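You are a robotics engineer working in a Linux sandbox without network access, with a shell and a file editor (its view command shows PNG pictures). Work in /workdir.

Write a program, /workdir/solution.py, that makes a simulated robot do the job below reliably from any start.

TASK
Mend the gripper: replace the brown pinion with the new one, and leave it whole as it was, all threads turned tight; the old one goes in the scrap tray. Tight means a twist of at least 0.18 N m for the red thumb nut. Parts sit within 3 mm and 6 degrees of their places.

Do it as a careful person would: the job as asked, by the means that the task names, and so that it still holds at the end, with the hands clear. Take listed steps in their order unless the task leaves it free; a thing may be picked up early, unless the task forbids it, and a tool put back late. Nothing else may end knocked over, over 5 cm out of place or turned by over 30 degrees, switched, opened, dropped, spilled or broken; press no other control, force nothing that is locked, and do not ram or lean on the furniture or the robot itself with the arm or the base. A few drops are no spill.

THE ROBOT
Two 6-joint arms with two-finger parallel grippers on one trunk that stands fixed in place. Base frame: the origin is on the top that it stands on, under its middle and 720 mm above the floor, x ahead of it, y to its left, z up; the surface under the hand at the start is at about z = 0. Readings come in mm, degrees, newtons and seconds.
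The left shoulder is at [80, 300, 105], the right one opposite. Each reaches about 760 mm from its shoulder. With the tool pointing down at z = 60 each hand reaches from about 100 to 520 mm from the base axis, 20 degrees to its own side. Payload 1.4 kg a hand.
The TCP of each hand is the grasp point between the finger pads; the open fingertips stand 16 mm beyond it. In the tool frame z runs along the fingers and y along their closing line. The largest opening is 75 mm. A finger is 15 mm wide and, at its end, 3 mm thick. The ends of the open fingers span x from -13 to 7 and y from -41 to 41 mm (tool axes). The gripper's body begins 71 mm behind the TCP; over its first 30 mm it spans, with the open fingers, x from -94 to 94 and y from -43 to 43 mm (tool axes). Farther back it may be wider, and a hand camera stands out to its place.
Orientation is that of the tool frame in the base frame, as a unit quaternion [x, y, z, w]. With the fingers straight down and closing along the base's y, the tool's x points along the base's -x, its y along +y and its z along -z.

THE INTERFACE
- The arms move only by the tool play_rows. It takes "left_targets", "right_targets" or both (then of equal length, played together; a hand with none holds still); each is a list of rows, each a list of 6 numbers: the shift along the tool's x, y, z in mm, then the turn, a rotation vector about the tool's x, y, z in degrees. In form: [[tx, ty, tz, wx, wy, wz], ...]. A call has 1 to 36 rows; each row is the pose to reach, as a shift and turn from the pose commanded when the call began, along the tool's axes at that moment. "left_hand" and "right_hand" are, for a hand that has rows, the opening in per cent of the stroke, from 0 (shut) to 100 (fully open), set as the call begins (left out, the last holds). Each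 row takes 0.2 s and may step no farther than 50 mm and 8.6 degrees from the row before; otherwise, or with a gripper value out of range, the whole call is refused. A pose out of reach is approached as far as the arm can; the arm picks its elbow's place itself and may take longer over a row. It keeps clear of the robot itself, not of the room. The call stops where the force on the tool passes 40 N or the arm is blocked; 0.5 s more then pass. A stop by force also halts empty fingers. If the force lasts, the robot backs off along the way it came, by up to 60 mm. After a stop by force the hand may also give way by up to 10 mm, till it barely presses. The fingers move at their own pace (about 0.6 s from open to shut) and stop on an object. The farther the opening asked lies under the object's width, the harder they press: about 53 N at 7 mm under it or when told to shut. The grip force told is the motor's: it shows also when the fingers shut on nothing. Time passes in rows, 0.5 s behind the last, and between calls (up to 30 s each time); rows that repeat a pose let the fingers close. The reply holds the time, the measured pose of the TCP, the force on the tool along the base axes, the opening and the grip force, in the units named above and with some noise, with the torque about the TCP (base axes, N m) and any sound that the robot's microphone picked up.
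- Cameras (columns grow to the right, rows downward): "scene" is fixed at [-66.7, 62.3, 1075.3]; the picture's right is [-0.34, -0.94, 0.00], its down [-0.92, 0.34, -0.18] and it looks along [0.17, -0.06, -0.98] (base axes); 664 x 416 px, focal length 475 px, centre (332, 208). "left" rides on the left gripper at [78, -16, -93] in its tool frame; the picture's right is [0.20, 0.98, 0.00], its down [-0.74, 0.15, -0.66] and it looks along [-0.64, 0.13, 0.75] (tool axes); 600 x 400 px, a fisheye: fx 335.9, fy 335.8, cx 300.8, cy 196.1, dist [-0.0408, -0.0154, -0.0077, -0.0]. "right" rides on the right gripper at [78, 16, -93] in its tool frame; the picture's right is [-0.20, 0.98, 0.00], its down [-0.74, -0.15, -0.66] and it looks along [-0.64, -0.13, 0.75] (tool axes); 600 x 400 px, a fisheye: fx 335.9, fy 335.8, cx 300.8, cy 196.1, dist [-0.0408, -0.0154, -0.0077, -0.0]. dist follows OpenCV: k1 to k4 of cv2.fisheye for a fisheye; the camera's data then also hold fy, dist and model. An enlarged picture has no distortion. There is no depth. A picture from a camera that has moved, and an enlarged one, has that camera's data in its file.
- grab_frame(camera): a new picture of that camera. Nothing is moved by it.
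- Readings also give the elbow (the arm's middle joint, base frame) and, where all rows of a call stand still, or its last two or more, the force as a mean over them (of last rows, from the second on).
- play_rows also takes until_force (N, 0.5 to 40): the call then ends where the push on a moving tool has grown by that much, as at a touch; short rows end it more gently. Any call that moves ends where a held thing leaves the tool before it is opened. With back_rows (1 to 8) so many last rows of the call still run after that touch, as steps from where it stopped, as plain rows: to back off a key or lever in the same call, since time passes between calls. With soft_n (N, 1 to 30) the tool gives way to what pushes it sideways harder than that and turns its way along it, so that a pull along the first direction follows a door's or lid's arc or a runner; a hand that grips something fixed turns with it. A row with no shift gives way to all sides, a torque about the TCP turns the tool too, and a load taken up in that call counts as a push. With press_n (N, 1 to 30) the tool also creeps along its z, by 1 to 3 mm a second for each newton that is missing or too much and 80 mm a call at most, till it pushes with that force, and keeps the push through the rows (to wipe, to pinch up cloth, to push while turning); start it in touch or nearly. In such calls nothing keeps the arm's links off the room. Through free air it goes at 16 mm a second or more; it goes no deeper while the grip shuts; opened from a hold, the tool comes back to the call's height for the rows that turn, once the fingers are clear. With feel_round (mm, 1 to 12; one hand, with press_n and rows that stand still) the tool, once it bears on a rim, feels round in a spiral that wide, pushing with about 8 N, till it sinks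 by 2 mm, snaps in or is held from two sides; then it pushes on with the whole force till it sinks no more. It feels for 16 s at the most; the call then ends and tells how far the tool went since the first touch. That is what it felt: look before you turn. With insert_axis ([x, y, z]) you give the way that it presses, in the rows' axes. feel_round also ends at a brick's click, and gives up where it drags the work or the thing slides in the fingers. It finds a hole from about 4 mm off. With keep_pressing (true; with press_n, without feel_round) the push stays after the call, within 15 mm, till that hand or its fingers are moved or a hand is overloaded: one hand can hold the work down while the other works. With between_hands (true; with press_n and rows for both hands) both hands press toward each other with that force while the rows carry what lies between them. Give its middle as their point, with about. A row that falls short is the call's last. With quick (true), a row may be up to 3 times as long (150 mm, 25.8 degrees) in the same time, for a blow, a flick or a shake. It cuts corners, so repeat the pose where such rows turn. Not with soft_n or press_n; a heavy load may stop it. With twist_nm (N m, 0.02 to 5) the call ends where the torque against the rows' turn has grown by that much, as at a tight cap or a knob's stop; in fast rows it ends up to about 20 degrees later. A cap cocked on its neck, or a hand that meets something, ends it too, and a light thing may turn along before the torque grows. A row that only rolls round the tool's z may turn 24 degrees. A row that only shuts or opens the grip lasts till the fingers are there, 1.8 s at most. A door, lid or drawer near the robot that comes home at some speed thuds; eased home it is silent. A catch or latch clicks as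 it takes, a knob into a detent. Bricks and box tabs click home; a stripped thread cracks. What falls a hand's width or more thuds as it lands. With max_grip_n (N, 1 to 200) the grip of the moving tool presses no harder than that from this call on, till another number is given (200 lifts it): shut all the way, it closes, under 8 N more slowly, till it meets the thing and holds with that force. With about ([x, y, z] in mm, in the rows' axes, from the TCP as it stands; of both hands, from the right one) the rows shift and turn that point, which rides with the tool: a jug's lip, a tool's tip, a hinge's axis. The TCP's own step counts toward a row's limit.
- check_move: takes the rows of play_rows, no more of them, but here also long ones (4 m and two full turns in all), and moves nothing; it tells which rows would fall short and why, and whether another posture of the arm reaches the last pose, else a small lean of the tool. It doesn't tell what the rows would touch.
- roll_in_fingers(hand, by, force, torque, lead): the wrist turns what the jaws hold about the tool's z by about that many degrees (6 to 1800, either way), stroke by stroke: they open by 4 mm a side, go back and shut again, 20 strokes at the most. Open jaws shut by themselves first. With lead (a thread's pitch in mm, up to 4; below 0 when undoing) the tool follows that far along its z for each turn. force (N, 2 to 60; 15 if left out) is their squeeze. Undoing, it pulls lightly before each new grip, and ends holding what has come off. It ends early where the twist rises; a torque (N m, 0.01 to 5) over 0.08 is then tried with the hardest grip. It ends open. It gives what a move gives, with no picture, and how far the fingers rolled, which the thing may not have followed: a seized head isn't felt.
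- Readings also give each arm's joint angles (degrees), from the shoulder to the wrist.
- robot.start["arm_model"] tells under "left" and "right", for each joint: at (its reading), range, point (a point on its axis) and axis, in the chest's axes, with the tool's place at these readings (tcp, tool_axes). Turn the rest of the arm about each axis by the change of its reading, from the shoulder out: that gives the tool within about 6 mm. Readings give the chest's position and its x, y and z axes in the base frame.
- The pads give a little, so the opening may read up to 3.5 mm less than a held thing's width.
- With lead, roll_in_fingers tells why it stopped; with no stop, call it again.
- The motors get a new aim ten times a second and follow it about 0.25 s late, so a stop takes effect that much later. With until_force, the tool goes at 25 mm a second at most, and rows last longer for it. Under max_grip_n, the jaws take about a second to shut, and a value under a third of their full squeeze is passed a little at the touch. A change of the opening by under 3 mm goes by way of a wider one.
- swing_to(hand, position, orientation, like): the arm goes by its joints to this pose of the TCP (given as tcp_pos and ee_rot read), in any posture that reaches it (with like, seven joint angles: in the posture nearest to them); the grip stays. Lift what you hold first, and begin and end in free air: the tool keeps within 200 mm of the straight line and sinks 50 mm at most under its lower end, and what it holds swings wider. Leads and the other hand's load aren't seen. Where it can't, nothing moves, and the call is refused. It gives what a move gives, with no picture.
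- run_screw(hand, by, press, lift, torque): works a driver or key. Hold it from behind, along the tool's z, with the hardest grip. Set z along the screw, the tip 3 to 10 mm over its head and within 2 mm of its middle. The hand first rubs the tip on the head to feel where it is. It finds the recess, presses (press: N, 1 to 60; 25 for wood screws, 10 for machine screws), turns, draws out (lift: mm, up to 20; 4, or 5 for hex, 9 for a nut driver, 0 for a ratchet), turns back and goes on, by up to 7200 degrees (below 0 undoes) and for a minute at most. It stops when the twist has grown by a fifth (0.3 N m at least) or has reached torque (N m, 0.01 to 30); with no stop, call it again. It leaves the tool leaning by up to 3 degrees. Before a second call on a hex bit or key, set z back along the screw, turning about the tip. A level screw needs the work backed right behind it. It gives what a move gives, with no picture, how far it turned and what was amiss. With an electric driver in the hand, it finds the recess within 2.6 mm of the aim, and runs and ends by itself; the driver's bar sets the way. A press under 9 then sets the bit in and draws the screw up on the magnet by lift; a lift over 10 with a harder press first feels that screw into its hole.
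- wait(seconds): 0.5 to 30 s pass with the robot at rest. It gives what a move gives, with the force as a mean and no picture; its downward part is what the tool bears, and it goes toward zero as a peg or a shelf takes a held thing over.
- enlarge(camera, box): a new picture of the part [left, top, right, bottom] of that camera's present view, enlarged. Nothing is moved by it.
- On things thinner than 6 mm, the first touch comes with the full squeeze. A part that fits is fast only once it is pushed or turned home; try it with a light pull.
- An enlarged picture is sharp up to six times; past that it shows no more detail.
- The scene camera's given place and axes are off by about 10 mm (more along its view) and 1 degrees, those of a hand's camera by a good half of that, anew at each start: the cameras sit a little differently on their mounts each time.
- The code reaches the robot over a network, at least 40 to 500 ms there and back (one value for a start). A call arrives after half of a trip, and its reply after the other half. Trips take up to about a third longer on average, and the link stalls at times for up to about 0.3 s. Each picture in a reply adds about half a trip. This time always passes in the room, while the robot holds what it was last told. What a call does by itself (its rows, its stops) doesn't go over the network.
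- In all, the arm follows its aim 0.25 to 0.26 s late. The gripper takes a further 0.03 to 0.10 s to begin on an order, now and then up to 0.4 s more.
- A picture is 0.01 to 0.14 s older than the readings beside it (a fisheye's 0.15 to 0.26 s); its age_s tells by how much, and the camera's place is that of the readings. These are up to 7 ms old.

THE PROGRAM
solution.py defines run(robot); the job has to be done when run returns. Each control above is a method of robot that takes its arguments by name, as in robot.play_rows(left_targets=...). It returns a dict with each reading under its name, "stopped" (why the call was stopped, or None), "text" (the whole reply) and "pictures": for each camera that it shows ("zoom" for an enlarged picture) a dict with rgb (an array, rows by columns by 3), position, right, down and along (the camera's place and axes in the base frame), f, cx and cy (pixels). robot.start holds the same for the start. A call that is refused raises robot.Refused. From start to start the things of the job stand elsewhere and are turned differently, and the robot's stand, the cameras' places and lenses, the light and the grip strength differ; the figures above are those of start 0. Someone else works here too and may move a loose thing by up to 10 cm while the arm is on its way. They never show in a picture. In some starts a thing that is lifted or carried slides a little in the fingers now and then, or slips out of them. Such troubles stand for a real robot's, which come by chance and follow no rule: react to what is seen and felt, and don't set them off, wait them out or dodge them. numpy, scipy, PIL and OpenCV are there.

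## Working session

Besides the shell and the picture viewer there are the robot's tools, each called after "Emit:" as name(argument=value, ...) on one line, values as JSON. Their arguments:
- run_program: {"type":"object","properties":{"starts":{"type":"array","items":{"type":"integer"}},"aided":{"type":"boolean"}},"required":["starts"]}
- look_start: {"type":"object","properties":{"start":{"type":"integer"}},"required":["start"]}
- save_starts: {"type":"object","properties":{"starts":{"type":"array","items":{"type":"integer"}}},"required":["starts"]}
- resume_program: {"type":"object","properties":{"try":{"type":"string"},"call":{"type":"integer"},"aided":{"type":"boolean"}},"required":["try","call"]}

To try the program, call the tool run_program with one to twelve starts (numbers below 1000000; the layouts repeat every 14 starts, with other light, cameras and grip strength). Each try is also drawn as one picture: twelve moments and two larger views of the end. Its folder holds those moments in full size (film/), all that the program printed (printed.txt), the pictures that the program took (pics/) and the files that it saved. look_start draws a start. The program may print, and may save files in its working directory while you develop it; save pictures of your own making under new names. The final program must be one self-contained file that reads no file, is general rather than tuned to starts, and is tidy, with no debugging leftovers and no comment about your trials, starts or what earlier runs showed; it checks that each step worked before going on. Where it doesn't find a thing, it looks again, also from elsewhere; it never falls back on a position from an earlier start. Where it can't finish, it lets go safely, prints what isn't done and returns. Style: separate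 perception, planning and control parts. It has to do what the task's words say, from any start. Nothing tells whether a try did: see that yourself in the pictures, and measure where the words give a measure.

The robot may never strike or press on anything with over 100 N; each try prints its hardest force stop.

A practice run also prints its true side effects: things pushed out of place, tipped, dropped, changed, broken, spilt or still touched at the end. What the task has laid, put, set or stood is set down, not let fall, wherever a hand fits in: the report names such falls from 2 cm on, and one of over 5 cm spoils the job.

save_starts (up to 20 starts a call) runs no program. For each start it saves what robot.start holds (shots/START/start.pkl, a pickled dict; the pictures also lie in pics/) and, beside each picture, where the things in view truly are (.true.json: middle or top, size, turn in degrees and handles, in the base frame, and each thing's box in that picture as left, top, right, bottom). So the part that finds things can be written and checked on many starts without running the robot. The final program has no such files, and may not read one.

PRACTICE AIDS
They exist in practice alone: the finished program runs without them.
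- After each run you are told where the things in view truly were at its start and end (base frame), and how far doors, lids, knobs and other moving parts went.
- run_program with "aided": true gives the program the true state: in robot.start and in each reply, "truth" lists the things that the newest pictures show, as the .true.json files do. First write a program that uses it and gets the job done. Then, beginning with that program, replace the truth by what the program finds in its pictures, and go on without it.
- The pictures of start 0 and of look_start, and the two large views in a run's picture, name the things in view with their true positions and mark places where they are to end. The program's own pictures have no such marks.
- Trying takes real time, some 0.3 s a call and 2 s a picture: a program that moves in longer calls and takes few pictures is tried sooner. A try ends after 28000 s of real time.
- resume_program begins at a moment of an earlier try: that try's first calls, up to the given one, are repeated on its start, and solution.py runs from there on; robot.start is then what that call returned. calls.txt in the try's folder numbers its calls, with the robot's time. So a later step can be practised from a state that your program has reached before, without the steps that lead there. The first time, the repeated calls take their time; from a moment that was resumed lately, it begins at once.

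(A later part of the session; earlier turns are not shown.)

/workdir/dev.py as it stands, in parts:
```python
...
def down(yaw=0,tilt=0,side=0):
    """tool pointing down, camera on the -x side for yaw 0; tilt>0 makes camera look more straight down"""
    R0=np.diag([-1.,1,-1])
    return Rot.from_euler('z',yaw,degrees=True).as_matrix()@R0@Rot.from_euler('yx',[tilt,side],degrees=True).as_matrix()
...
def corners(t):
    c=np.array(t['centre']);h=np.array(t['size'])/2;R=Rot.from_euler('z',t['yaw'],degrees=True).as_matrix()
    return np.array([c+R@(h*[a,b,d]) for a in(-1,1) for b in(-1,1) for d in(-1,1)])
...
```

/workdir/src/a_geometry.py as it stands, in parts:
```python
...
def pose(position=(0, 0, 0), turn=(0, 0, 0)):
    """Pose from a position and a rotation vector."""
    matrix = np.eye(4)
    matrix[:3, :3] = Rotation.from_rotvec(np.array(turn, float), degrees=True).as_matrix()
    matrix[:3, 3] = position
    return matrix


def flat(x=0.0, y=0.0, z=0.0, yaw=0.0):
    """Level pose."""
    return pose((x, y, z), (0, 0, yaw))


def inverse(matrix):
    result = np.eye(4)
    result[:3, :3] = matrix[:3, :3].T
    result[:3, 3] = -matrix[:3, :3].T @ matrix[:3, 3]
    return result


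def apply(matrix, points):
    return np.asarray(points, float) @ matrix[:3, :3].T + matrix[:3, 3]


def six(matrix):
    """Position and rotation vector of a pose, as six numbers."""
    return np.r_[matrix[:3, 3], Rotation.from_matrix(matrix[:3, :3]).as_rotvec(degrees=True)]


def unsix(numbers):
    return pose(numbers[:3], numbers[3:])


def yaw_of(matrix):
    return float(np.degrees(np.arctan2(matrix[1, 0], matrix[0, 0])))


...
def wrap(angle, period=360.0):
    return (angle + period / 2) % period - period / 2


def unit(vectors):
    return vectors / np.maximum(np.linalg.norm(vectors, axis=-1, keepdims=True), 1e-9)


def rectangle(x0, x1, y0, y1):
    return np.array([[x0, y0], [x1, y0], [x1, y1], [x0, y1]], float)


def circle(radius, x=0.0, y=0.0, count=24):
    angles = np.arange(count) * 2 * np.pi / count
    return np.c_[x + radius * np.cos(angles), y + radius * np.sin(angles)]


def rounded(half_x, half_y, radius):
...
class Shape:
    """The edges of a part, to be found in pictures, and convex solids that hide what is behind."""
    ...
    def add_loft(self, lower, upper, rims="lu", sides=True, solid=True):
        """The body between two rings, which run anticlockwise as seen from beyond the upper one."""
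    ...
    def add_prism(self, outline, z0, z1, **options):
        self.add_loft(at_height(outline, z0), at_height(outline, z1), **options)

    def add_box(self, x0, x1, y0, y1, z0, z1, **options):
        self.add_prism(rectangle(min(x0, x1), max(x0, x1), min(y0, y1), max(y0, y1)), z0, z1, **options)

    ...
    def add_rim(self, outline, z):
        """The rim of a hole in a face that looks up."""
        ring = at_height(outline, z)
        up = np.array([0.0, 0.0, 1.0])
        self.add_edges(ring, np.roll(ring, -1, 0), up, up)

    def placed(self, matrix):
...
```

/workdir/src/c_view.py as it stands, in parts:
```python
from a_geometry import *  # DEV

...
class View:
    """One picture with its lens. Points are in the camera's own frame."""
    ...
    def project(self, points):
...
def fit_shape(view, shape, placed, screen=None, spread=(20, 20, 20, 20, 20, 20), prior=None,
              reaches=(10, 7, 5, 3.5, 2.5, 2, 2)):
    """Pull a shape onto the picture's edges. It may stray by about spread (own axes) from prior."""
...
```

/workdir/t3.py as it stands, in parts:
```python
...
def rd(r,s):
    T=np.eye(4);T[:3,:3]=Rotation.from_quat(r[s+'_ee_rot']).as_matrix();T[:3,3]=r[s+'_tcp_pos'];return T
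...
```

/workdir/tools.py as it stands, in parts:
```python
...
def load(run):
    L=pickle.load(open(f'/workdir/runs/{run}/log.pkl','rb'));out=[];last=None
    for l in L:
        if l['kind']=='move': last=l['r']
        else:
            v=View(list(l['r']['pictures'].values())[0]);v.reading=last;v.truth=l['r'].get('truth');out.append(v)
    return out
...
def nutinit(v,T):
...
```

View /tmp/m.png

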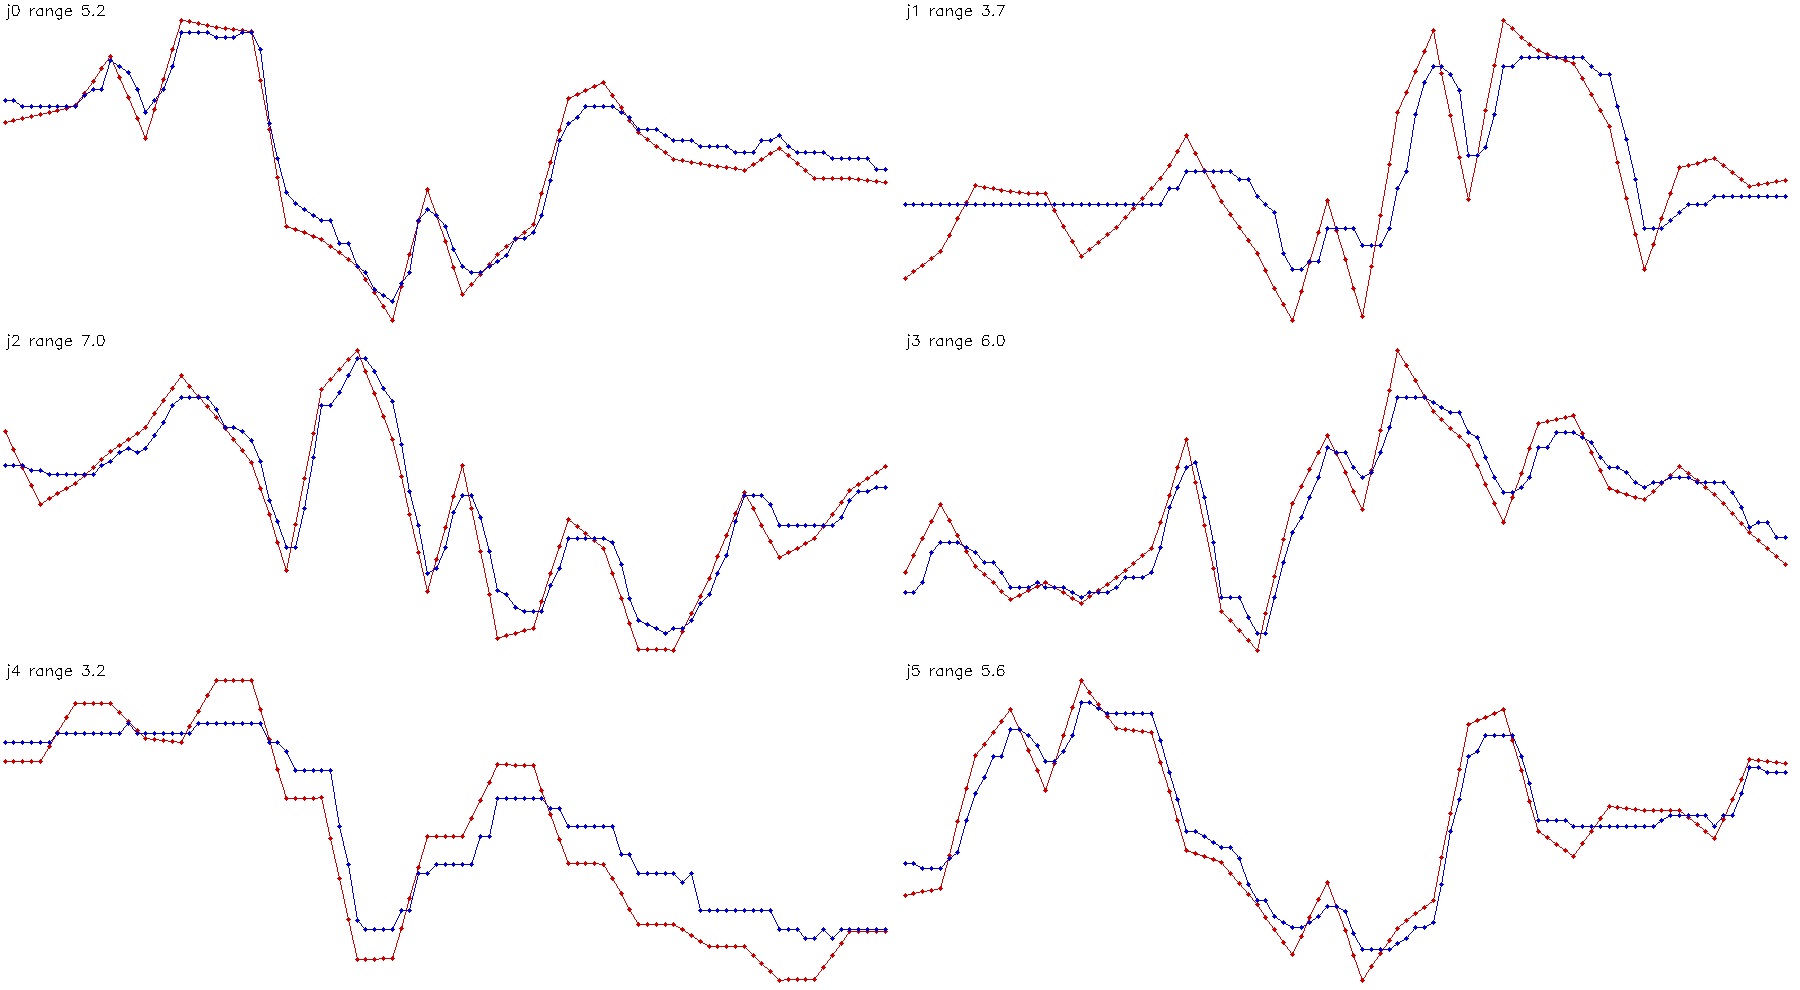

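```bash
cd /workdir; python3 - <<'EOF'
from t3 import *
for runs,s in ((('005_start4','005_start9','006_start4','006_start9'),'right'),(('005_start1','006_start1'),'left')):
    X=[]
    for r in runs:
        for v in load(r):
            if v.size[0]==600: X.append(six(inverse(rd(v.reading,s))@v.given))
    X=np.array(X);print(s,np.median(X,0).round(3).tolist(),X.std(0))
EOF
cat > src/d_kinematics.py <<'EOF'
from c_view import *  # DEV


# =============================================================================
# Perception: where the hand truly is
# =============================================================================

DOWN = np.diag([-1.0, 1.0, -1.0, 1.0])
CAMERA_MOUNT = {"left": unsix([77.5, -15.95, -93.3, -34.4, -27.95, 74.68]),
                "right": unsix([77.55, 15.95, -93.15, -29.5, -36.25, 96.92])}
FISHEYE_SIZE = np.array([600, 400])


def hand_at(x, y, z, yaw, lean=0.0):
    """The tool pointing down. Its camera looks toward yaw, and lean swings the fingers that way."""
    return flat(x, y, z, yaw) @ pose(turn=(0, -lean, 0)) @ DOWN


def heading_of(tool):
    return yaw_of(tool @ DOWN)


class Chain:
    """The kinematics of one arm, in terms of its six joint readings."""

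    def __init__(self, start, side):
        model = start["arm_model"][side]
        chest = np.eye(4)
        chest[:3, :3], chest[:3, 3] = np.array(start["chest axes"]).T, start["chest position"]
        self.used = [i for i, axis in enumerate(model["axis"]) if any(axis)]
        self.rest = np.array(model["at"])[self.used]
        self.limits = np.array(model["range"])[self.used]
        self.points = apply(chest, np.array(model["point"])[self.used])
        self.axes = unit(np.array(model["axis"])[self.used] @ chest[:3, :3].T)
        self.tool = chest @ pose(model["tcp"], Rotation.from_matrix(np.array(model["tool_axes"]).T).as_rotvec(True))
        self.foot = self.points[0, :2]

    def links(self, joints):
        """The tool's pose, and a point on each joint's axis with its direction."""
        turns = Rotation.from_rotvec(self.axes * (joints - self.rest)[:, None], degrees=True).as_matrix()
        turn, shift = np.eye(3), np.zeros(3)
        points, axes = np.zeros((6, 3)), np.zeros((6, 3))
        for i in range(6):
            points[i], axes[i] = turn @ self.points[i] + shift, turn @ self.axes[i]
            turn = turn @ turns[i]
            shift = points[i] - turn @ self.points[i]
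        carrier = np.eye(4)
        carrier[:3, :3], carrier[:3, 3] = turn, shift
        return carrier @ self.tool, points, axes

    def forward(self, joints):
        return self.links(joints)[0]

    def jacobian(self, joints, point=(0, 0, 0)):
        """Shift of a point of the tool, and the tool's turn, per degree of each joint (base axes)."""
        tool, points, axes = self.links(joints)
        return np.vstack([np.radians(np.cross(axes, apply(tool, point) - points)).T, axes.T])

    def bearing(self, position):
        x, y = np.asarray(position)[:2] - self.foot
        return float(np.degrees(np.arctan2(y, x)))

    def solve(self, target, joints=None, forward=None):
        """Joint readings that put the tool at the target, or None; limits are not checked."""
        forward = forward or self.forward
        if joints is None:
            bearing = self.bearing(apply(target, (-44, 0, -150)))
            roll = wrap(heading_of(target) - bearing)
            joints = np.array([bearing * np.sign(self.axes[0, 2]), 10, 105, 65, 90, roll * np.sign(self.axes[5, 2])])
        for _ in range(25):
            error = difference(target, forward(joints))
            if np.abs(error).max() < 0.005:
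                return joints
            jacobian = self.jacobian(joints)
            step = np.linalg.solve(jacobian.T @ jacobian + 1e-4 * np.eye(6), jacobian.T @ error)
            joints = joints + step * min(1.0, 20 / np.abs(step).max())
        return None

    def within_limits(self, joints, margin=2.0):
        return joints is not None and bool(((joints > self.limits[:, 0] + margin)
                                            & (joints < self.limits[:, 1] - margin)).all())


def difference(target, present, point=(0, 0, 0)):
    """Shift of a point, and turn, that lead from one pose to the other (base axes)."""
    turn = Rotation.from_matrix(target[:3, :3] @ present[:3, :3].T).as_rotvec(degrees=True)
    return np.r_[apply(target, point) - apply(present, point), turn]


class Calibration:
    """A Kalman filter for the arm's errors, the camera's mount and the thing that it looks at.

    Its frame is the base frame, made level with the bench and with z = 0 on it.
    """

    STAND, OFFSET, SAG, PLAY, MOUNT, THING = (slice(0, 3), slice(3, 9), slice(9, 11), 11, slice(12, 18), slice(18, 21))
    UNEXPLAINED = np.array([0.15, 0.15, 0.15, 0.07, 0.07, 0.07])

    def __init__(self, chain, side):
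        self.chain, self.side = chain, side
        self.state = np.zeros(21)
        self.state[self.PLAY] = 0.16
        self.covariance = np.diag(np.r_[3, 0.8, 0.8, 0.01, 1, 1.5, 2.5, 3, 2, 0.3, 0.3, 0.04,
                                        7, 7, 7, 0.7, 0.7, 0.7, 1, 1, 1] ** 2)

    def tool(self, joints, play=0.0, state=None):
        """The tool's true pose; play (-1 to 1) is the way that the first joint last turned."""
        state = self.state if state is None else state
        upper_arm = np.sin(np.radians(joints[1]))
        forearm = np.cos(np.radians(joints[1] + joints[2] - 100)) - 1
        angles = joints + state[self.OFFSET]
        angles[1:3] += state[self.SAG] * (upper_arm + 0.6 * forearm, forearm)
        angles[0] -= state[self.PLAY] * play
        height, roll, pitch = state[self.STAND]
        foot = np.r_[self.chain.foot, 0]
        return pose(foot + (0, 0, height), (roll, pitch, 0)) @ pose(-foot) @ self.chain.forward(angles)

    def mount(self, state=None):
        return unsix((self.state if state is None else state)[self.MOUNT]) @ CAMERA_MOUNT[self.side]

    def _learn(self, mismatch, information):
        """Move the state so that mismatch(state) vanishes, as far as the information warrants."""
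        state = self.state
        for _ in range(2):
            value = mismatch(state)
            jacobian = np.stack([mismatch(state + row * 0.01) - value for row in np.eye(len(state))], 1) / 0.01
            gain = np.linalg.solve(np.eye(len(state)) + self.covariance @ jacobian.T @ information @ jacobian,
                                   self.covariance @ jacobian.T @ information)
            state = self.state - gain @ (value + jacobian @ (self.state - state))
        self.state = state
        self.covariance = (np.eye(len(state)) - gain @ jacobian) @ self.covariance

    def _softened(self, information, share=1.0):
        return np.linalg.solve(np.eye(6) + information * (share * self.UNEXPLAINED) ** 2, information)

    def learn_fingers(self, fit):
        self._learn(lambda state: six(inverse(fit.placed) @ inverse(self.mount(state))),
                    self._softened(fit.information, 0.7))

    def learn_thing(self, joints, play, fit, known=None):
        """Take in the sight of a thing that stands level on the bench, and return its pose.

        With known, the thing is the one seen last and has not been touched since.
        """
        if known is None:
            seen = self.tool(joints, play) @ self.mount() @ fit.placed
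            self.state[self.THING] = seen[0, 3], seen[1, 3], yaw_of(seen)
            self.covariance[self.THING, :] = self.covariance[:, self.THING] = 0
            self.covariance[self.THING, self.THING] = np.eye(3) * 30 ** 2

        def mismatch(state):
            x, y, yaw = state[self.THING]
            camera = self.tool(joints, play, state) @ self.mount(state)
            return six(inverse(fit.placed) @ inverse(camera) @ flat(x, y, 0, yaw))

        self._learn(mismatch, self._softened(fit.information))
        x, y, yaw = self.state[self.THING]
        return flat(x, y, 0, yaw)
EOF
cat > src/f_arm.py <<'EOF'
from d_kinematics import *  # DEV


# =============================================================================
# Control: moving one soft arm
# =============================================================================

class Setback(Exception):
    """A step did not work."""


class Arm:
    """Moves one arm to true poses, making up for the friction that holds each joint short of its aim."""

    FULL_OPENING = 75.0
    SCATTER = 0.15      # degrees by which a joint's resting place varies

    def __init__(self, robot, side):
        self.robot, self.side = robot, side
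        self.chain = Chain(robot.start, side)
        self.calibration = Calibration(self.chain, side)
        self.lens = View(robot.start["pictures"][side])
        self.joints, self.play = self.chain.rest.copy(), 0.0
        self._read(robot.start)
        self.aim = self.joints.copy()
        self.friction = np.array([0.25, 0.5, 0.55, 0.4, 0.35, 0.42])
        self.doubt = np.tile(np.diag([0.4, 0.08]) ** 2, (6, 1, 1))    # per joint: of aim and friction

    # ---- readings

    def _set_joints(self, joints):
        self.play = float(np.clip(self.play + (joints[0] - self.joints[0]) / 0.16, -1, 1))
        self.joints = joints

    def _read(self, reply):
        self.reply = reply
        self.opening = reply[self.side + "_gripper_width"]
        joints = np.array(reply[self.side + "_joint angles"])[self.chain.used]
        read = pose(reply[self.side + "_tcp_pos"], Rotation.from_quat(reply[self.side + "_ee_rot"]).as_rotvec(True))
        weight = np.array([12.0, 12, 12, 20, 20, 20])
        jacobian = self.chain.jacobian(joints) * weight[:, None]
        error = difference(read, self.chain.forward(joints)) * weight
        self._set_joints(joints + np.linalg.solve(jacobian.T @ jacobian + 900 * np.eye(6), jacobian.T @ error))

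    @property
    def tool(self):
        return self.calibration.tool(self.joints, self.play)

    @property
    def camera(self):
        return self.tool @ self.calibration.mount()

    @property
    def force(self):
        return np.array(self.reply.get(self.side + "_mean force", self.reply[self.side + "_force"]))

    def snap(self, points=None):
        """A picture from the hand's camera: whole, or enlarged round the given points."""
        if points is None:
            picture = self.robot.grab_frame(camera=self.side)["pictures"][self.side]
        else:
            pixels = self.lens.project(apply(inverse(self.camera), points))
            low = np.clip(pixels.min(0) - 6, 0, FISHEYE_SIZE - 40)
            high = np.clip(pixels.max(0) + 6, low + 40, FISHEYE_SIZE)
            picture = self.robot.enlarge(camera=self.side, box=[int(v) for v in (*low, *high)])["pictures"]["zoom"]
        view = View(picture)
        joints = self.chain.solve(view.given @ inverse(CAMERA_MOUNT[self.side]), self.joints)
        if joints is not None:
            self._set_joints(joints)
        return view

    # ---- single calls

    def joints_for(self, target, near=None):
        return self.chain.solve(target, near, self.calibration.tool)

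    def call(self, control, **arguments):
        """Run a control that leaves the aim somewhere unknown."""
        self._read(getattr(self.robot, control)(**arguments))
        self._lose_aim()
        return self.reply

    def _lose_aim(self):
        self.aim = self.joints.copy()
        self.doubt[:, 0, 0], self.doubt[:, 0, 1], self.doubt[:, 1, 0] = 1.0, 0.0, 0.0

    def rows_for(self, aims):
        start = inverse(self.chain.forward(self.aim))
        return [[float(v) for v in six(start @ self.chain.forward(aim))] for aim in aims]

    def play_aims(self, aims, opening=None, free=True, **options):
        """Play the joint aims as rows; free says that the hand touches nothing."""
        arguments = {self.side + "_targets": self.rows_for(aims), **options}
        if opening is not None:
            arguments[self.side + "_hand"] = float(np.clip(100 * opening / self.FULL_OPENING, 0, 100))
        before = self.joints
        self._read(self.robot.play_rows(**arguments))
        self.fell_short = "approached as far as" in self.reply["text"]
        if self.reply["stopped"] or self.fell_short or "press_n" in options or "soft_n" in options:
            self._lose_aim()
            return
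        self.aim = np.array(aims[-1], float)
        self.doubt[:, 0, 0] += 0.02 ** 2 + (0.003 * np.abs(self.joints - before).max()) ** 2
        if free:
            self._learn_friction(self.joints - before)

    def _learn_friction(self, moved):
        """A joint that has turned rests short of its aim by its friction, which tells of both."""
        for i in np.flatnonzero(np.abs(moved) > 0.15):
            slope = np.array([1.0, -np.sign(moved[i])])
            gain = self.doubt[i] @ slope / (slope @ self.doubt[i] @ slope + self.SCATTER ** 2)
            surprise = self.joints[i] - slope @ (self.aim[i], self.friction[i])
            self.aim[i] += gain[0] * surprise
            self.friction[i] += gain[1] * surprise
            self.doubt[i] -= np.outer(gain, slope @ self.doubt[i])

    def grip(self, opening, force=200, rows=4):
        """Set the opening with the arm at rest; force limits the squeeze."""
        self.play_aims([self.aim] * rows, opening, free=False, max_grip_n=force)

    # ---- moves

    def _lead(self, path):
        """Aims that draw the joints along a path, each ahead of its joint by the friction."""
        aims, lead, last = [], self.aim - self.joints, self.joints
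        for joints in path:
            step = joints - last
            lead = lead + (self.friction * np.sign(step) - lead) * np.clip(np.abs(step) / 0.08, 0, 1)
            aims.append(joints + lead)
            last = joints
        return aims

    def follow(self, path, opening=None, free=True, **options):
        """Go along a path of joint readings, one row each."""
        for first in range(0, len(path), 18):
            aims = self._lead(path[first:first + 18])
            self.play_aims(aims + aims[-1:], opening, free, **options)
            opening = None
            if self.fell_short:
                raise Setback("a pose was out of reach")
            if self.reply["stopped"]:
                return False
        return True

    def line(self, target, step=25.0):
        """Joint readings along the straight line to the target."""
        start, path, joints = self.tool, [], self.joints
        change = six(inverse(start) @ target)
        count = int(np.ceil(max(np.linalg.norm(change[:3]) / step, np.linalg.norm(change[3:]) / 6.5, 1)))
        for i in range(1, count + 1):
            joints = self.joints_for(start @ unsix(change * i / count), joints)
            if not self.chain.within_limits(joints, 1.2):
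                raise Setback("a pose was out of reach")
            path.append(joints)
        return path

    def move(self, target, step=25.0, **options):
        return self.follow(self.line(target, step), **options)

    def swing(self, goal, **options):
        """Go to joint readings, all joints together."""
        shares = np.linspace(0, 1, 13)
        poses = [self.chain.forward(self.joints + (goal - self.joints) * share) for share in shares]
        steps = np.array([difference(a, b) for a, b in zip(poses, poses[1:])])
        count = int(np.ceil(12 * max(np.linalg.norm(steps[:, :3], axis=1).max() / 32,
                                     np.linalg.norm(steps[:, 3:], axis=1).max() / 6.5, 0.05)))
        return self.follow([self.joints + (goal - self.joints) * (i + 1) / count for i in range(count)], **options)

    def settle(self, target, point=(0, 0, 0), across=0.4, height=0.8, turn=0.6, tries=8):
        """Nudge few joints at a time till a point of the tool is within these bounds of the target."""
        scale = 1 / np.array([across, across, height, turn, turn, turn])
        for attempt in range(tries + 1):
            error = difference(target, self.tool, point) * scale
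            if max(np.linalg.norm(error[:2]), abs(error[2]), np.linalg.norm(error[3:])) < 1:
                return True
            if attempt == tries:
                return False
            step = self._best_nudge(self.chain.jacobian(self.joints, point) * scale[:, None], error)
            slack = np.zeros(6)
            slack[0] = 0.16 * (np.sign(step[0]) - self.play) * (step[0] != 0)
            lead = np.sign(step) * np.maximum(self.friction - 0.08, np.sign(step) * (self.aim - self.joints))
            self.play_aims([self.joints + step + slack + lead] * 2)

    def _best_nudge(self, jacobian, error):
        """The joint steps that promise the least error, given that every joint that turns adds scatter."""
        best, least = np.zeros(6), np.inf
        for choice in range(1, 64):
            turning = np.array([choice >> i & 1 for i in range(6)], bool)
            part = jacobian[:, turning]
            step = np.linalg.solve(part.T @ part + 0.2 * np.eye(turning.sum()), part.T @ error)
            cost = ((error - part @ step) ** 2).sum() + 0.07 ** 2 * (part ** 2).sum() + 0.2 * step @ step
            if cost < least:
                best, least = np.zeros(6), cost
                best[turning] = step
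        return best

    def relax(self):
        """Bring the aims back onto the joints, so that none of them creeps."""
        self.play_aims([self.joints.copy()], free=False)
EOF
cat > src/b_parts.py <<'EOF'
from a_geometry import *  # DEV


# =============================================================================
# The parts. The gripper's frame has its origin on the bench under the pinion, x toward a stud.
# =============================================================================

STUD_X = 58.0
COVER_TOP = 53.0
NUT_HEIGHT = 32.0
FINGERTIP = 14.4


def finger_shape(opening):
    """The robot's two fingers, in the tool frame."""
    shape = Shape()
    sections = (((-5.95, 0.13, 14.4), (5.6, 0.13, 14.4), (5.6, 2.9, 14.4), (-5.95, 2.2, 14.4)),
                ((-22.5, 0.36, -5), (5.7, 1.49, -12.6), (5.7, 7.66, -12.6), (-22.5, 4, -5)),
                ((-50.8, 2.39, -36), (5.9, 2.96, -42), (5.9, 19.8, -42), (-50.8, 8, -36)))
    for side in (1, -1):
        rings = [((np.array(ring) + (0, opening / 2, 0)) * (1, side, 1))[::side] for ring in sections]
        shape.add_loft(rings[1], rings[0], rims="u")
        shape.add_loft(rings[2], rings[1], rims="")
    shape.sharp[:] = False
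    return shape


def nut_shape():
    shape = Shape()
    angles = np.arange(48) * 2 * np.pi / 48
    radius = 12.15 + 0.74 * np.cos(8 * angles)
    shape.add_prism(np.c_[radius * np.cos(angles), radius * np.sin(angles)], 21.7, NUT_HEIGHT, solid=False)
    shape.add_prism(circle(11.9, count=12), 21.7, NUT_HEIGHT, rims="", sides=False)
    shape.add_rim(circle(3.24), NUT_HEIGHT)
    shape.add_prism(circle(7.27), 0, 21.7, rims="l")
    return shape


def cover_shape():
    shape = Shape()
    shape.add_prism(rounded(69.04, 29.09, 5.35), 46.1, COVER_TOP)
    shape.add_rim(rectangle(-41.15, 41.15, -10.23, 10.23), COVER_TOP)
    for side in (1, -1):
        shape.add_box(-37.7, 37.7, side * 18, side * 21.93, COVER_TOP, 61.7, rims="u")
    return shape


def body_shape():
    shape = Shape()
    shape.add_box(-70.05, 70.05, -31.8, 31.8, 23, 44.5)
    return shape


NUT, COVER, BODY = nut_shape(), cover_shape(), body_shape()
EOF
cat > harness.py <<'EOF'
import sys,pickle,time,os
sys.path.insert(0,'/workdir/src')
import numpy as np
np.set_printoptions(precision=2,suppress=True,linewidth=200)
def note(*a):
    with open('log.txt','a') as f: print(*a,file=f)
class Rec:
    """records every call (for offline study) and counts them"""
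    def __init__(s,robot,n=0): s._r=robot;s.start=robot.start;s.Refused=robot.Refused;s.n=n;s.last=robot.start;s.truth=robot.start.get('truth');s.seen={}
    def __getattr__(s,k):
        if k.startswith('_'): raise AttributeError(k)
        f=getattr(s._r,k)
        def g(**a):
            s.n+=1
            r=f(**a);s.last=r
            if 'truth' in r: s.truth=r['truth']
            ex=[x for x in r['text'].split('\n') if not x.startswith(('left_','right_','chest','left joints','right joints','time:','taken')) and 'of its own' not in x]
            if ex or r.get('stopped'): note('   #%d'%s.n,k,r.get('stopped'),ex)
            with open('calls.pkl','ab') as fh: pickle.dump((s.n,k,a,{x:y for x,y in r.items() if x!='pictures'}),fh)
            return r
        return g
    def __getstate__(s): return {'n':s.n}
    def __setstate__(s,d): s.__dict__.update(d)
def thing(truth,name): return [t for t in truth if t['name']==name]
def tstr(truth,names=('gripper body','red thumb nut')):
    return '; '.join(f"{t['name'][:9]} {t['centre']} y{t['yaw']:.0f} t{t['tilt']}" for t in truth or [] if t['name'] in names)
def save(name,obj): pickle.dump(obj,open(name+'.pkl','wb'))
def keep(view,**k):
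    view._slopes={}
    with open('views.pkl','ab') as fh: pickle.dump(dict(view=view,**k),fh)
def readall(p):
    out=[]
    with open(p,'rb') as f:
        while True:
            try: out.append(pickle.load(f))
            except EOFError: return out
EOF
sed -i 's/^from a_geometry import \*  # DEV/from b_parts import *  # DEV/' src/c_view.py
cat > exp.py <<'EOF'
from harness import *
from f_arm import *
from tools import nutinit
WHOLE=BODY+COVER+NUT.placed(flat(58,0,53))+NUT.placed(flat(-58,0,53))
def fingers_cal(a):
    for w in (75,26):
        a.grip(w)
        F=finger_shape(a.opening);v=a.snap(apply(a.tool,F.corners[F.corners[:,2]>-30]*[1,1.2,1]+[8,0,0]))
        T=inverse(a.calibration.mount())
        c=[(0,0,0)] if w<70 else [(x,y,0) for x in(-8,0,8) for y in(-8,0,8)]
        f=max((fit_shape(v,F,T@pose(d),spread=(9,9,9,.7,.7,.7),reaches=(30,20,14,10,7,5,3,2,2)) for d in c),key=lambda f:f.score)
        a.calibration.learn_fingers(f);note('fingers',f.score,a.calibration.state[12:18]);keep(v,T=f.placed,kind='fingers',w=a.opening)
def screen(a): return finger_shape(a.opening).placed(inverse(a.calibration.mount()))
def look(a,shape,B,known=None,first=False,kind='body'):
    v=a.snap(apply(B,shape.corners[shape.corners[:,2]>20]));T=inverse(a.camera)@B
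    if first:T=nutinit(v,T)
    f=max((fit_shape(v,shape,T@pose(d),screen(a),reaches=(20,14,10,7,5,3.5,2.5,2,2)) for d in([(0,0,0)]+first*[(0,3,0),(0,-3,0),(3,0,0),(-3,0,0)])),key=lambda f:f.score)
    keep(v,T=f.placed,kind=kind,w=a.opening,mount=a.calibration.mount(),camera=a.camera,truth=a.robot.truth)
    note('look #%d'%a.robot.n,kind,'%.2f'%f.score,six(inverse(B)@a.camera@f.placed))
    return a.calibration.learn_thing(a.joints,a.play,f,known) if f.score>.55 else B
def begin(robot):
    b=thing(robot.start['truth'],'gripper body')[0];B=flat(b['centre'][0],b['centre'][1],0,b['yaw'])
    a=Arm(robot,'right' if B[1,3]<0 else 'left');az=a.chain.bearing(B[:3,3])
    a.move(hand_at(a.tool[0,3]-40,a.tool[1,3],145,0))
    a.swing(a.joints_for(hand_at(B[0,3],B[1,3],135,az)))
    fingers_cal(a);a.grip(75)
    for k,d in enumerate((0,-50,50)):
        a.swing(a.joints_for(hand_at(B[0,3],B[1,3],125,az+d)))
        B=look(a,WHOLE,B,known=k or None,first=k==0)
    note('cal',a.calibration.state,'fric',a.friction)
    return a,B
def settle(a,T,**k):
    n=a.robot.n;ok=a.settle(T,**k);note('settle',ok,a.robot.n-n,difference(T,a.tool))
EOF
cat > solution.py <<'EOF'
import sys; sys.path.insert(0,'/workdir')
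from exp import *
def run(robot):
    robot=Rec(robot);a,B=begin(robot)
    N=B@flat(58,0,0);az=a.chain.bearing(N[:3,3]);yaw=az+wrap(yaw_of(B)-az,45)
    T=hand_at(N[0,3],N[1,3],112,yaw);a.move(T,opening=42);note('moved',difference(T,a.tool));settle(a,T)
    B=look(a,WHOLE,B,known=1);N=B@flat(58,0,0)
    T=hand_at(N[0,3],N[1,3],76+FINGERTIP-2,yaw);a.move(T,step=8);note('moved',difference(T,a.tool));settle(a,T);a.relax()
    B=look(a,WHOLE,B,known=1);save('st%d'%robot.n,(a,B))
    for k in range(3):
        r=a.call('roll_in_fingers',hand=a.side,by=-720,lead=-1.0,force=25)
        note(r['time'],six(inverse(B)@a.tool),a.opening,a.force,tstr(robot.truth))
        keep(a.snap(),kind='x');note(tstr(robot.truth))
        if a.opening<27:break
EOF
```

```text
right [77.495, 16.081, -93.097, -29.414, -36.272, 96.869] [0.16 0.18 0.18 0.08 0.08 0.09]
left [77.439, -16.008, -93.678, -34.356, -27.953, 74.608] [0.21 0.2  0.15 0.06 0.05 0.03]
```

Emit:
run_program(starts=[4], aided=true)

```text
start 4: the program ran to its end; ended at 172 s after 34 calls; force stops 0; side effects: none; picture: runs/007_start4/film.png
truly, at the start (base frame, mm): gripper body middle [217.0, -350.0, 31.0], turned -118.0 degrees; new pinion middle [235.0, -560.0, 5.0], turned -5.0 degrees; yellow jaw middle [233.0, -345.0, 52.0], turned -118.0 degrees; yellow jaw middle [202.0, -356.0, 52.0], turned 62.0 degrees; slotted cover middle [217.0, -350.0, 53.0], turned -118.0 degrees; red thumb nut middle [245.0, -299.0, 69.0], turned -118.0 degrees; red thumb nut middle [190.0, -401.0, 69.0], turned -118.0 degrees; brown pinion middle [217.0, -350.0, 33.0], turned -118.0 degrees; leaflet middle [451.0, -411.0, 133.0], turned -80.0 degrees; scrap tray middle [115.0, 76.0, 14.0], turned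 -83.0 degrees
truly, at the end (base frame, mm): gripper body middle [214.0, -350.0, 31.0], turned -117.0 degrees; new pinion middle [235.0, -560.0, 5.0], turned -5.0 degrees; yellow jaw middle [229.0, -345.0, 52.0], turned -117.0 degrees; yellow jaw middle [199.0, -355.0, 52.0], turned 63.0 degrees; slotted cover middle [214.0, -350.0, 53.0], turned -117.0 degrees; red thumb nut middle [241.0, -299.0, 69.0], turned -117.0 degrees; red thumb nut middle [188.0, -402.0, 69.0], turned -61.0 degrees; brown pinion middle [214.0, -350.0, 33.0], turned -120.0 degrees; leaflet middle [451.0, -411.0, 133.0], turned -80.0 degrees; scrap tray middle [115.0, 76.0, 14.0], turned -83.0 degrees
```

```bash
cd /workdir; cat runs/007_start4/log.txt
```

```text
fingers 0.9596895938701683 [ 5.59 -3.76 -0.84  0.53 -0.2  -0.39]
fingers 0.8386940765334193 [ 5.51 -3.8  -0.92  0.52 -0.43 -0.5 ]
look #9 body 0.82 [ 5.36  0.73  0.94  0.13 -1.6   0.56]
look #11 body 0.82 [ 1.03 -1.42  0.33 -0.28 -0.34 -0.04]
look #13 body 0.78 [ 1.3  -1.   -0.38 -0.19  0.04  0.1 ]
cal [   0.96    0.21   -0.52   -0.     -0.13    0.84   -0.82   -1.25    1.04    0.07   -0.      0.18    5.6    -3.8    -0.97    0.48   -0.18   -0.49  216.3
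 -348.18 -118.48] fric [0.26 0.46 0.55 0.33 0.33 0.35]
moved [ 1.49 -1.84 -0.25 -0.04 -0.22 -0.33]
settle True 4 [-0.21 -0.25 -0.03 -0.01 -0.03 -0.11]
look #19 body 0.82 [ 0.32  0.17 -0.21  0.04 -0.05 -0.03]
moved [-0.49 -0.21 -1.87 -0.1   0.02 -0.21]
settle False 8 [-0.05  0.08 -1.54 -0.36  0.29  0.06]
look #30 body 0.82 [ 0.02  0.21 -0.19  0.08 -0.02  0.06]
   #31 roll_in_fingers None ['fingers rolled: -59.0', 'strokes: 3']
104.0 [ 58.33  -1.31  87.09 179.49  13.47   1.02] 75.1 [ 1.28 -0.39  1.11] gripper b [214.0, -350.0, 31.0] y-117 t0; red thumb [241.0, -298.0, 69.0] y-117 t0; red thumb [188.0, -402.0, 69.0] y-61 t0
gripper b [214.0, -350.0, 31.0] y-117 t0; red thumb [241.0, -298.0, 69.0] y-117 t0; red thumb [188.0, -402.0, 69.0] y-61 t0
   #33 roll_in_fingers the grip shut on nothing ['fingers rolled: -1.0', 'strokes: 1', 'stopped: the grip shut on nothing']
171.5 [ 56.62  -3.71 106.24 171.81  52.79   1.76] 0.0 [0.71 0.03 1.72] gripper b [214.0, -350.0, 31.0] y-117 t0; red thumb [241.0, -299.0, 69.0] y-117 t0; red thumb [188.0, -402.0, 69.0] y-61 t0
gripper b [214.0, -350.0, 31.0] y-117 t0; red thumb [241.0, -299.0, 69.0] y-117 t0; red thumb [188.0, -402.0, 69.0] y-61 t0
```

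```bash
cd /workdir && ls && wc -l src/*.py *.py && cat solution.py && cat exp.py harness.py
```

```text
__pycache__
dev.py
exp.py
harness.py
mont.py
pics
runs
shots
solution.py
src
start0
t1.py
t2.py
t3.py
t4.py
t5.py
t6.py
t7.py
t8.py
t9.py
tools.py
  184 src/a_geometry.py
   54 src/b_parts.py
  136 src/c_view.py
  158 src/d_kinematics.py
  199 src/f_arm.py
   48 dev.py
   33 exp.py
   36 harness.py
   11 mont.py
   14 solution.py
   27 t1.py
   25 t2.py
   29 t3.py
   34 t4.py
   13 t5.py
   36 t6.py
    8 t7.py
   37 t8.py
   14 t9.py
   78 tools.py
 1174 total
import sys; sys.path.insert(0,'/workdir')
from exp import *
def run(robot):
    robot=Rec(robot);a,B=begin(robot)
    N=B@flat(58,0,0);az=a.chain.bearing(N[:3,3]);yaw=az+wrap(yaw_of(B)-az,45)
    T=hand_at(N[0,3],N[1,3],112,yaw);a.move(T,opening=42);note('moved',difference(T,a.tool));settle(a,T)
    B=look(a,WHOLE,B,known=1);N=B@flat(58,0,0)
    T=hand_at(N[0,3],N[1,3],76+FINGERTIP-2,yaw);a.move(T,step=8);note('moved',difference(T,a.tool));settle(a,T);a.relax()
    B=look(a,WHOLE,B,known=1);save('st%d'%robot.n,(a,B))
    for k in range(3):
        r=a.call('roll_in_fingers',hand=a.side,by=-720,lead=-1.0,force=25)
        note(r['time'],six(inverse(B)@a.tool),a.opening,a.force,tstr(robot.truth))
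        keep(a.snap(),kind='x');note(tstr(robot.truth))
        if a.opening<27:break
from harness import *
from f_arm import *
from tools import nutinit
WHOLE=BODY+COVER+NUT.placed(flat(58,0,53))+NUT.placed(flat(-58,0,53))
def fingers_cal(a):
    for w in (75,26):
        a.grip(w)
        F=finger_shape(a.opening);v=a.snap(apply(a.tool,F.corners[F.corners[:,2]>-30]*[1,1.2,1]+[8,0,0]))
        T=inverse(a.calibration.mount())
        c=[(0,0,0)] if w<70 else [(x,y,0) for x in(-8,0,8) for y in(-8,0,8)]
        f=max((fit_shape(v,F,T@pose(d),spread=(9,9,9,.7,.7,.7),reaches=(30,20,14,10,7,5,3,2,2)) for d in c),key=lambda f:f.score)
        a.calibration.learn_fingers(f);note('fingers',f.score,a.calibration.state[12:18]);keep(v,T=f.placed,kind='fingers',w=a.opening)
def screen(a): return finger_shape(a.opening).placed(inverse(a.calibration.mount()))
def look(a,shape,B,known=None,first=False,kind='body'):
    v=a.snap(apply(B,shape.corners[shape.corners[:,2]>20]));T=inverse(a.camera)@B
    if first:T=nutinit(v,T)
    f=max((fit_shape(v,shape,T@pose(d),screen(a),reaches=(20,14,10,7,5,3.5,2.5,2,2)) for d in([(0,0,0)]+first*[(0,3,0),(0,-3,0),(3,0,0),(-3,0,0)])),key=lambda f:f.score)
    keep(v,T=f.placed,kind=kind,w=a.opening,mount=a.calibration.mount(),camera=a.camera,truth=a.robot.truth)
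    note('look #%d'%a.robot.n,kind,'%.2f'%f.score,six(inverse(B)@a.camera@f.placed))
    return a.calibration.learn_thing(a.joints,a.play,f,known) if f.score>.55 else B
def begin(robot):
    b=thing(robot.start['truth'],'gripper body')[0];B=flat(b['centre'][0],b['centre'][1],0,b['yaw'])
    a=Arm(robot,'right' if B[1,3]<0 else 'left');az=a.chain.bearing(B[:3,3])
    a.move(hand_at(a.tool[0,3]-40,a.tool[1,3],145,0))
    a.swing(a.joints_for(hand_at(B[0,3],B[1,3],135,az)))
    fingers_cal(a);a.grip(75)
    for k,d in enumerate((0,-50,50)):
        a.swing(a.joints_for(hand_at(B[0,3],B[1,3],125,az+d)))
        B=look(a,WHOLE,B,known=k or None,first=k==0)
    note('cal',a.calibration.state,'fric',a.friction)
    return a,B
def settle(a,T,**k):
    n=a.robot.n;ok=a.settle(T,**k);note('settle',ok,a.robot.n-n,difference(T,a.tool))
import sys,pickle,time,os
sys.path.insert(0,'/workdir/src')
import numpy as np
np.set_printoptions(precision=2,suppress=True,linewidth=200)
def note(*a):
    with open('log.txt','a') as f: print(*a,file=f)
class Rec:
    """records every call (for offline study) and counts them"""
    def __init__(s,robot,n=0): s._r=robot;s.start=robot.start;s.Refused=robot.Refused;s.n=n;s.last=robot.start;s.truth=robot.start.get('truth');s.seen={}
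    def __getattr__(s,k):
        if k.startswith('_'): raise AttributeError(k)
        f=getattr(s._r,k)
        def g(**a):
            s.n+=1
            r=f(**a);s.last=r
            if 'truth' in r: s.truth=r['truth']
            ex=[x for x in r['text'].split('\n') if not x.startswith(('left_','right_','chest','left joints','right joints','time:','taken')) and 'of its own' not in x]
            if ex or r.get('stopped'): note('   #%d'%s.n,k,r.get('stopped'),ex)
            with open('calls.pkl','ab') as fh: pickle.dump((s.n,k,a,{x:y for x,y in r.items() if x!='pictures'}),fh)
            return r
        return g
    def __getstate__(s): return {'n':s.n}
    def __setstate__(s,d): s.__dict__.update(d)
def thing(truth,name): return [t for t in truth if t['name']==name]
def tstr(truth,names=('gripper body','red thumb nut')):
    return '; '.join(f"{t['name'][:9]} {t['centre']} y{t['yaw']:.0f} t{t['tilt']}" for t in truth or [] if t['name'] in names)
def save(name,obj): pickle.dump(obj,open(name+'.pkl','wb'))
def keep(view,**k):
    view._slopes={}
    with open('views.pkl','ab') as fh: pickle.dump(dict(view=view,**k),fh)
def readall(p):
    out=[]
    with open(p,'rb') as f:
        while True:
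            try: out.append(pickle.load(f))
            except EOFError: return out
```

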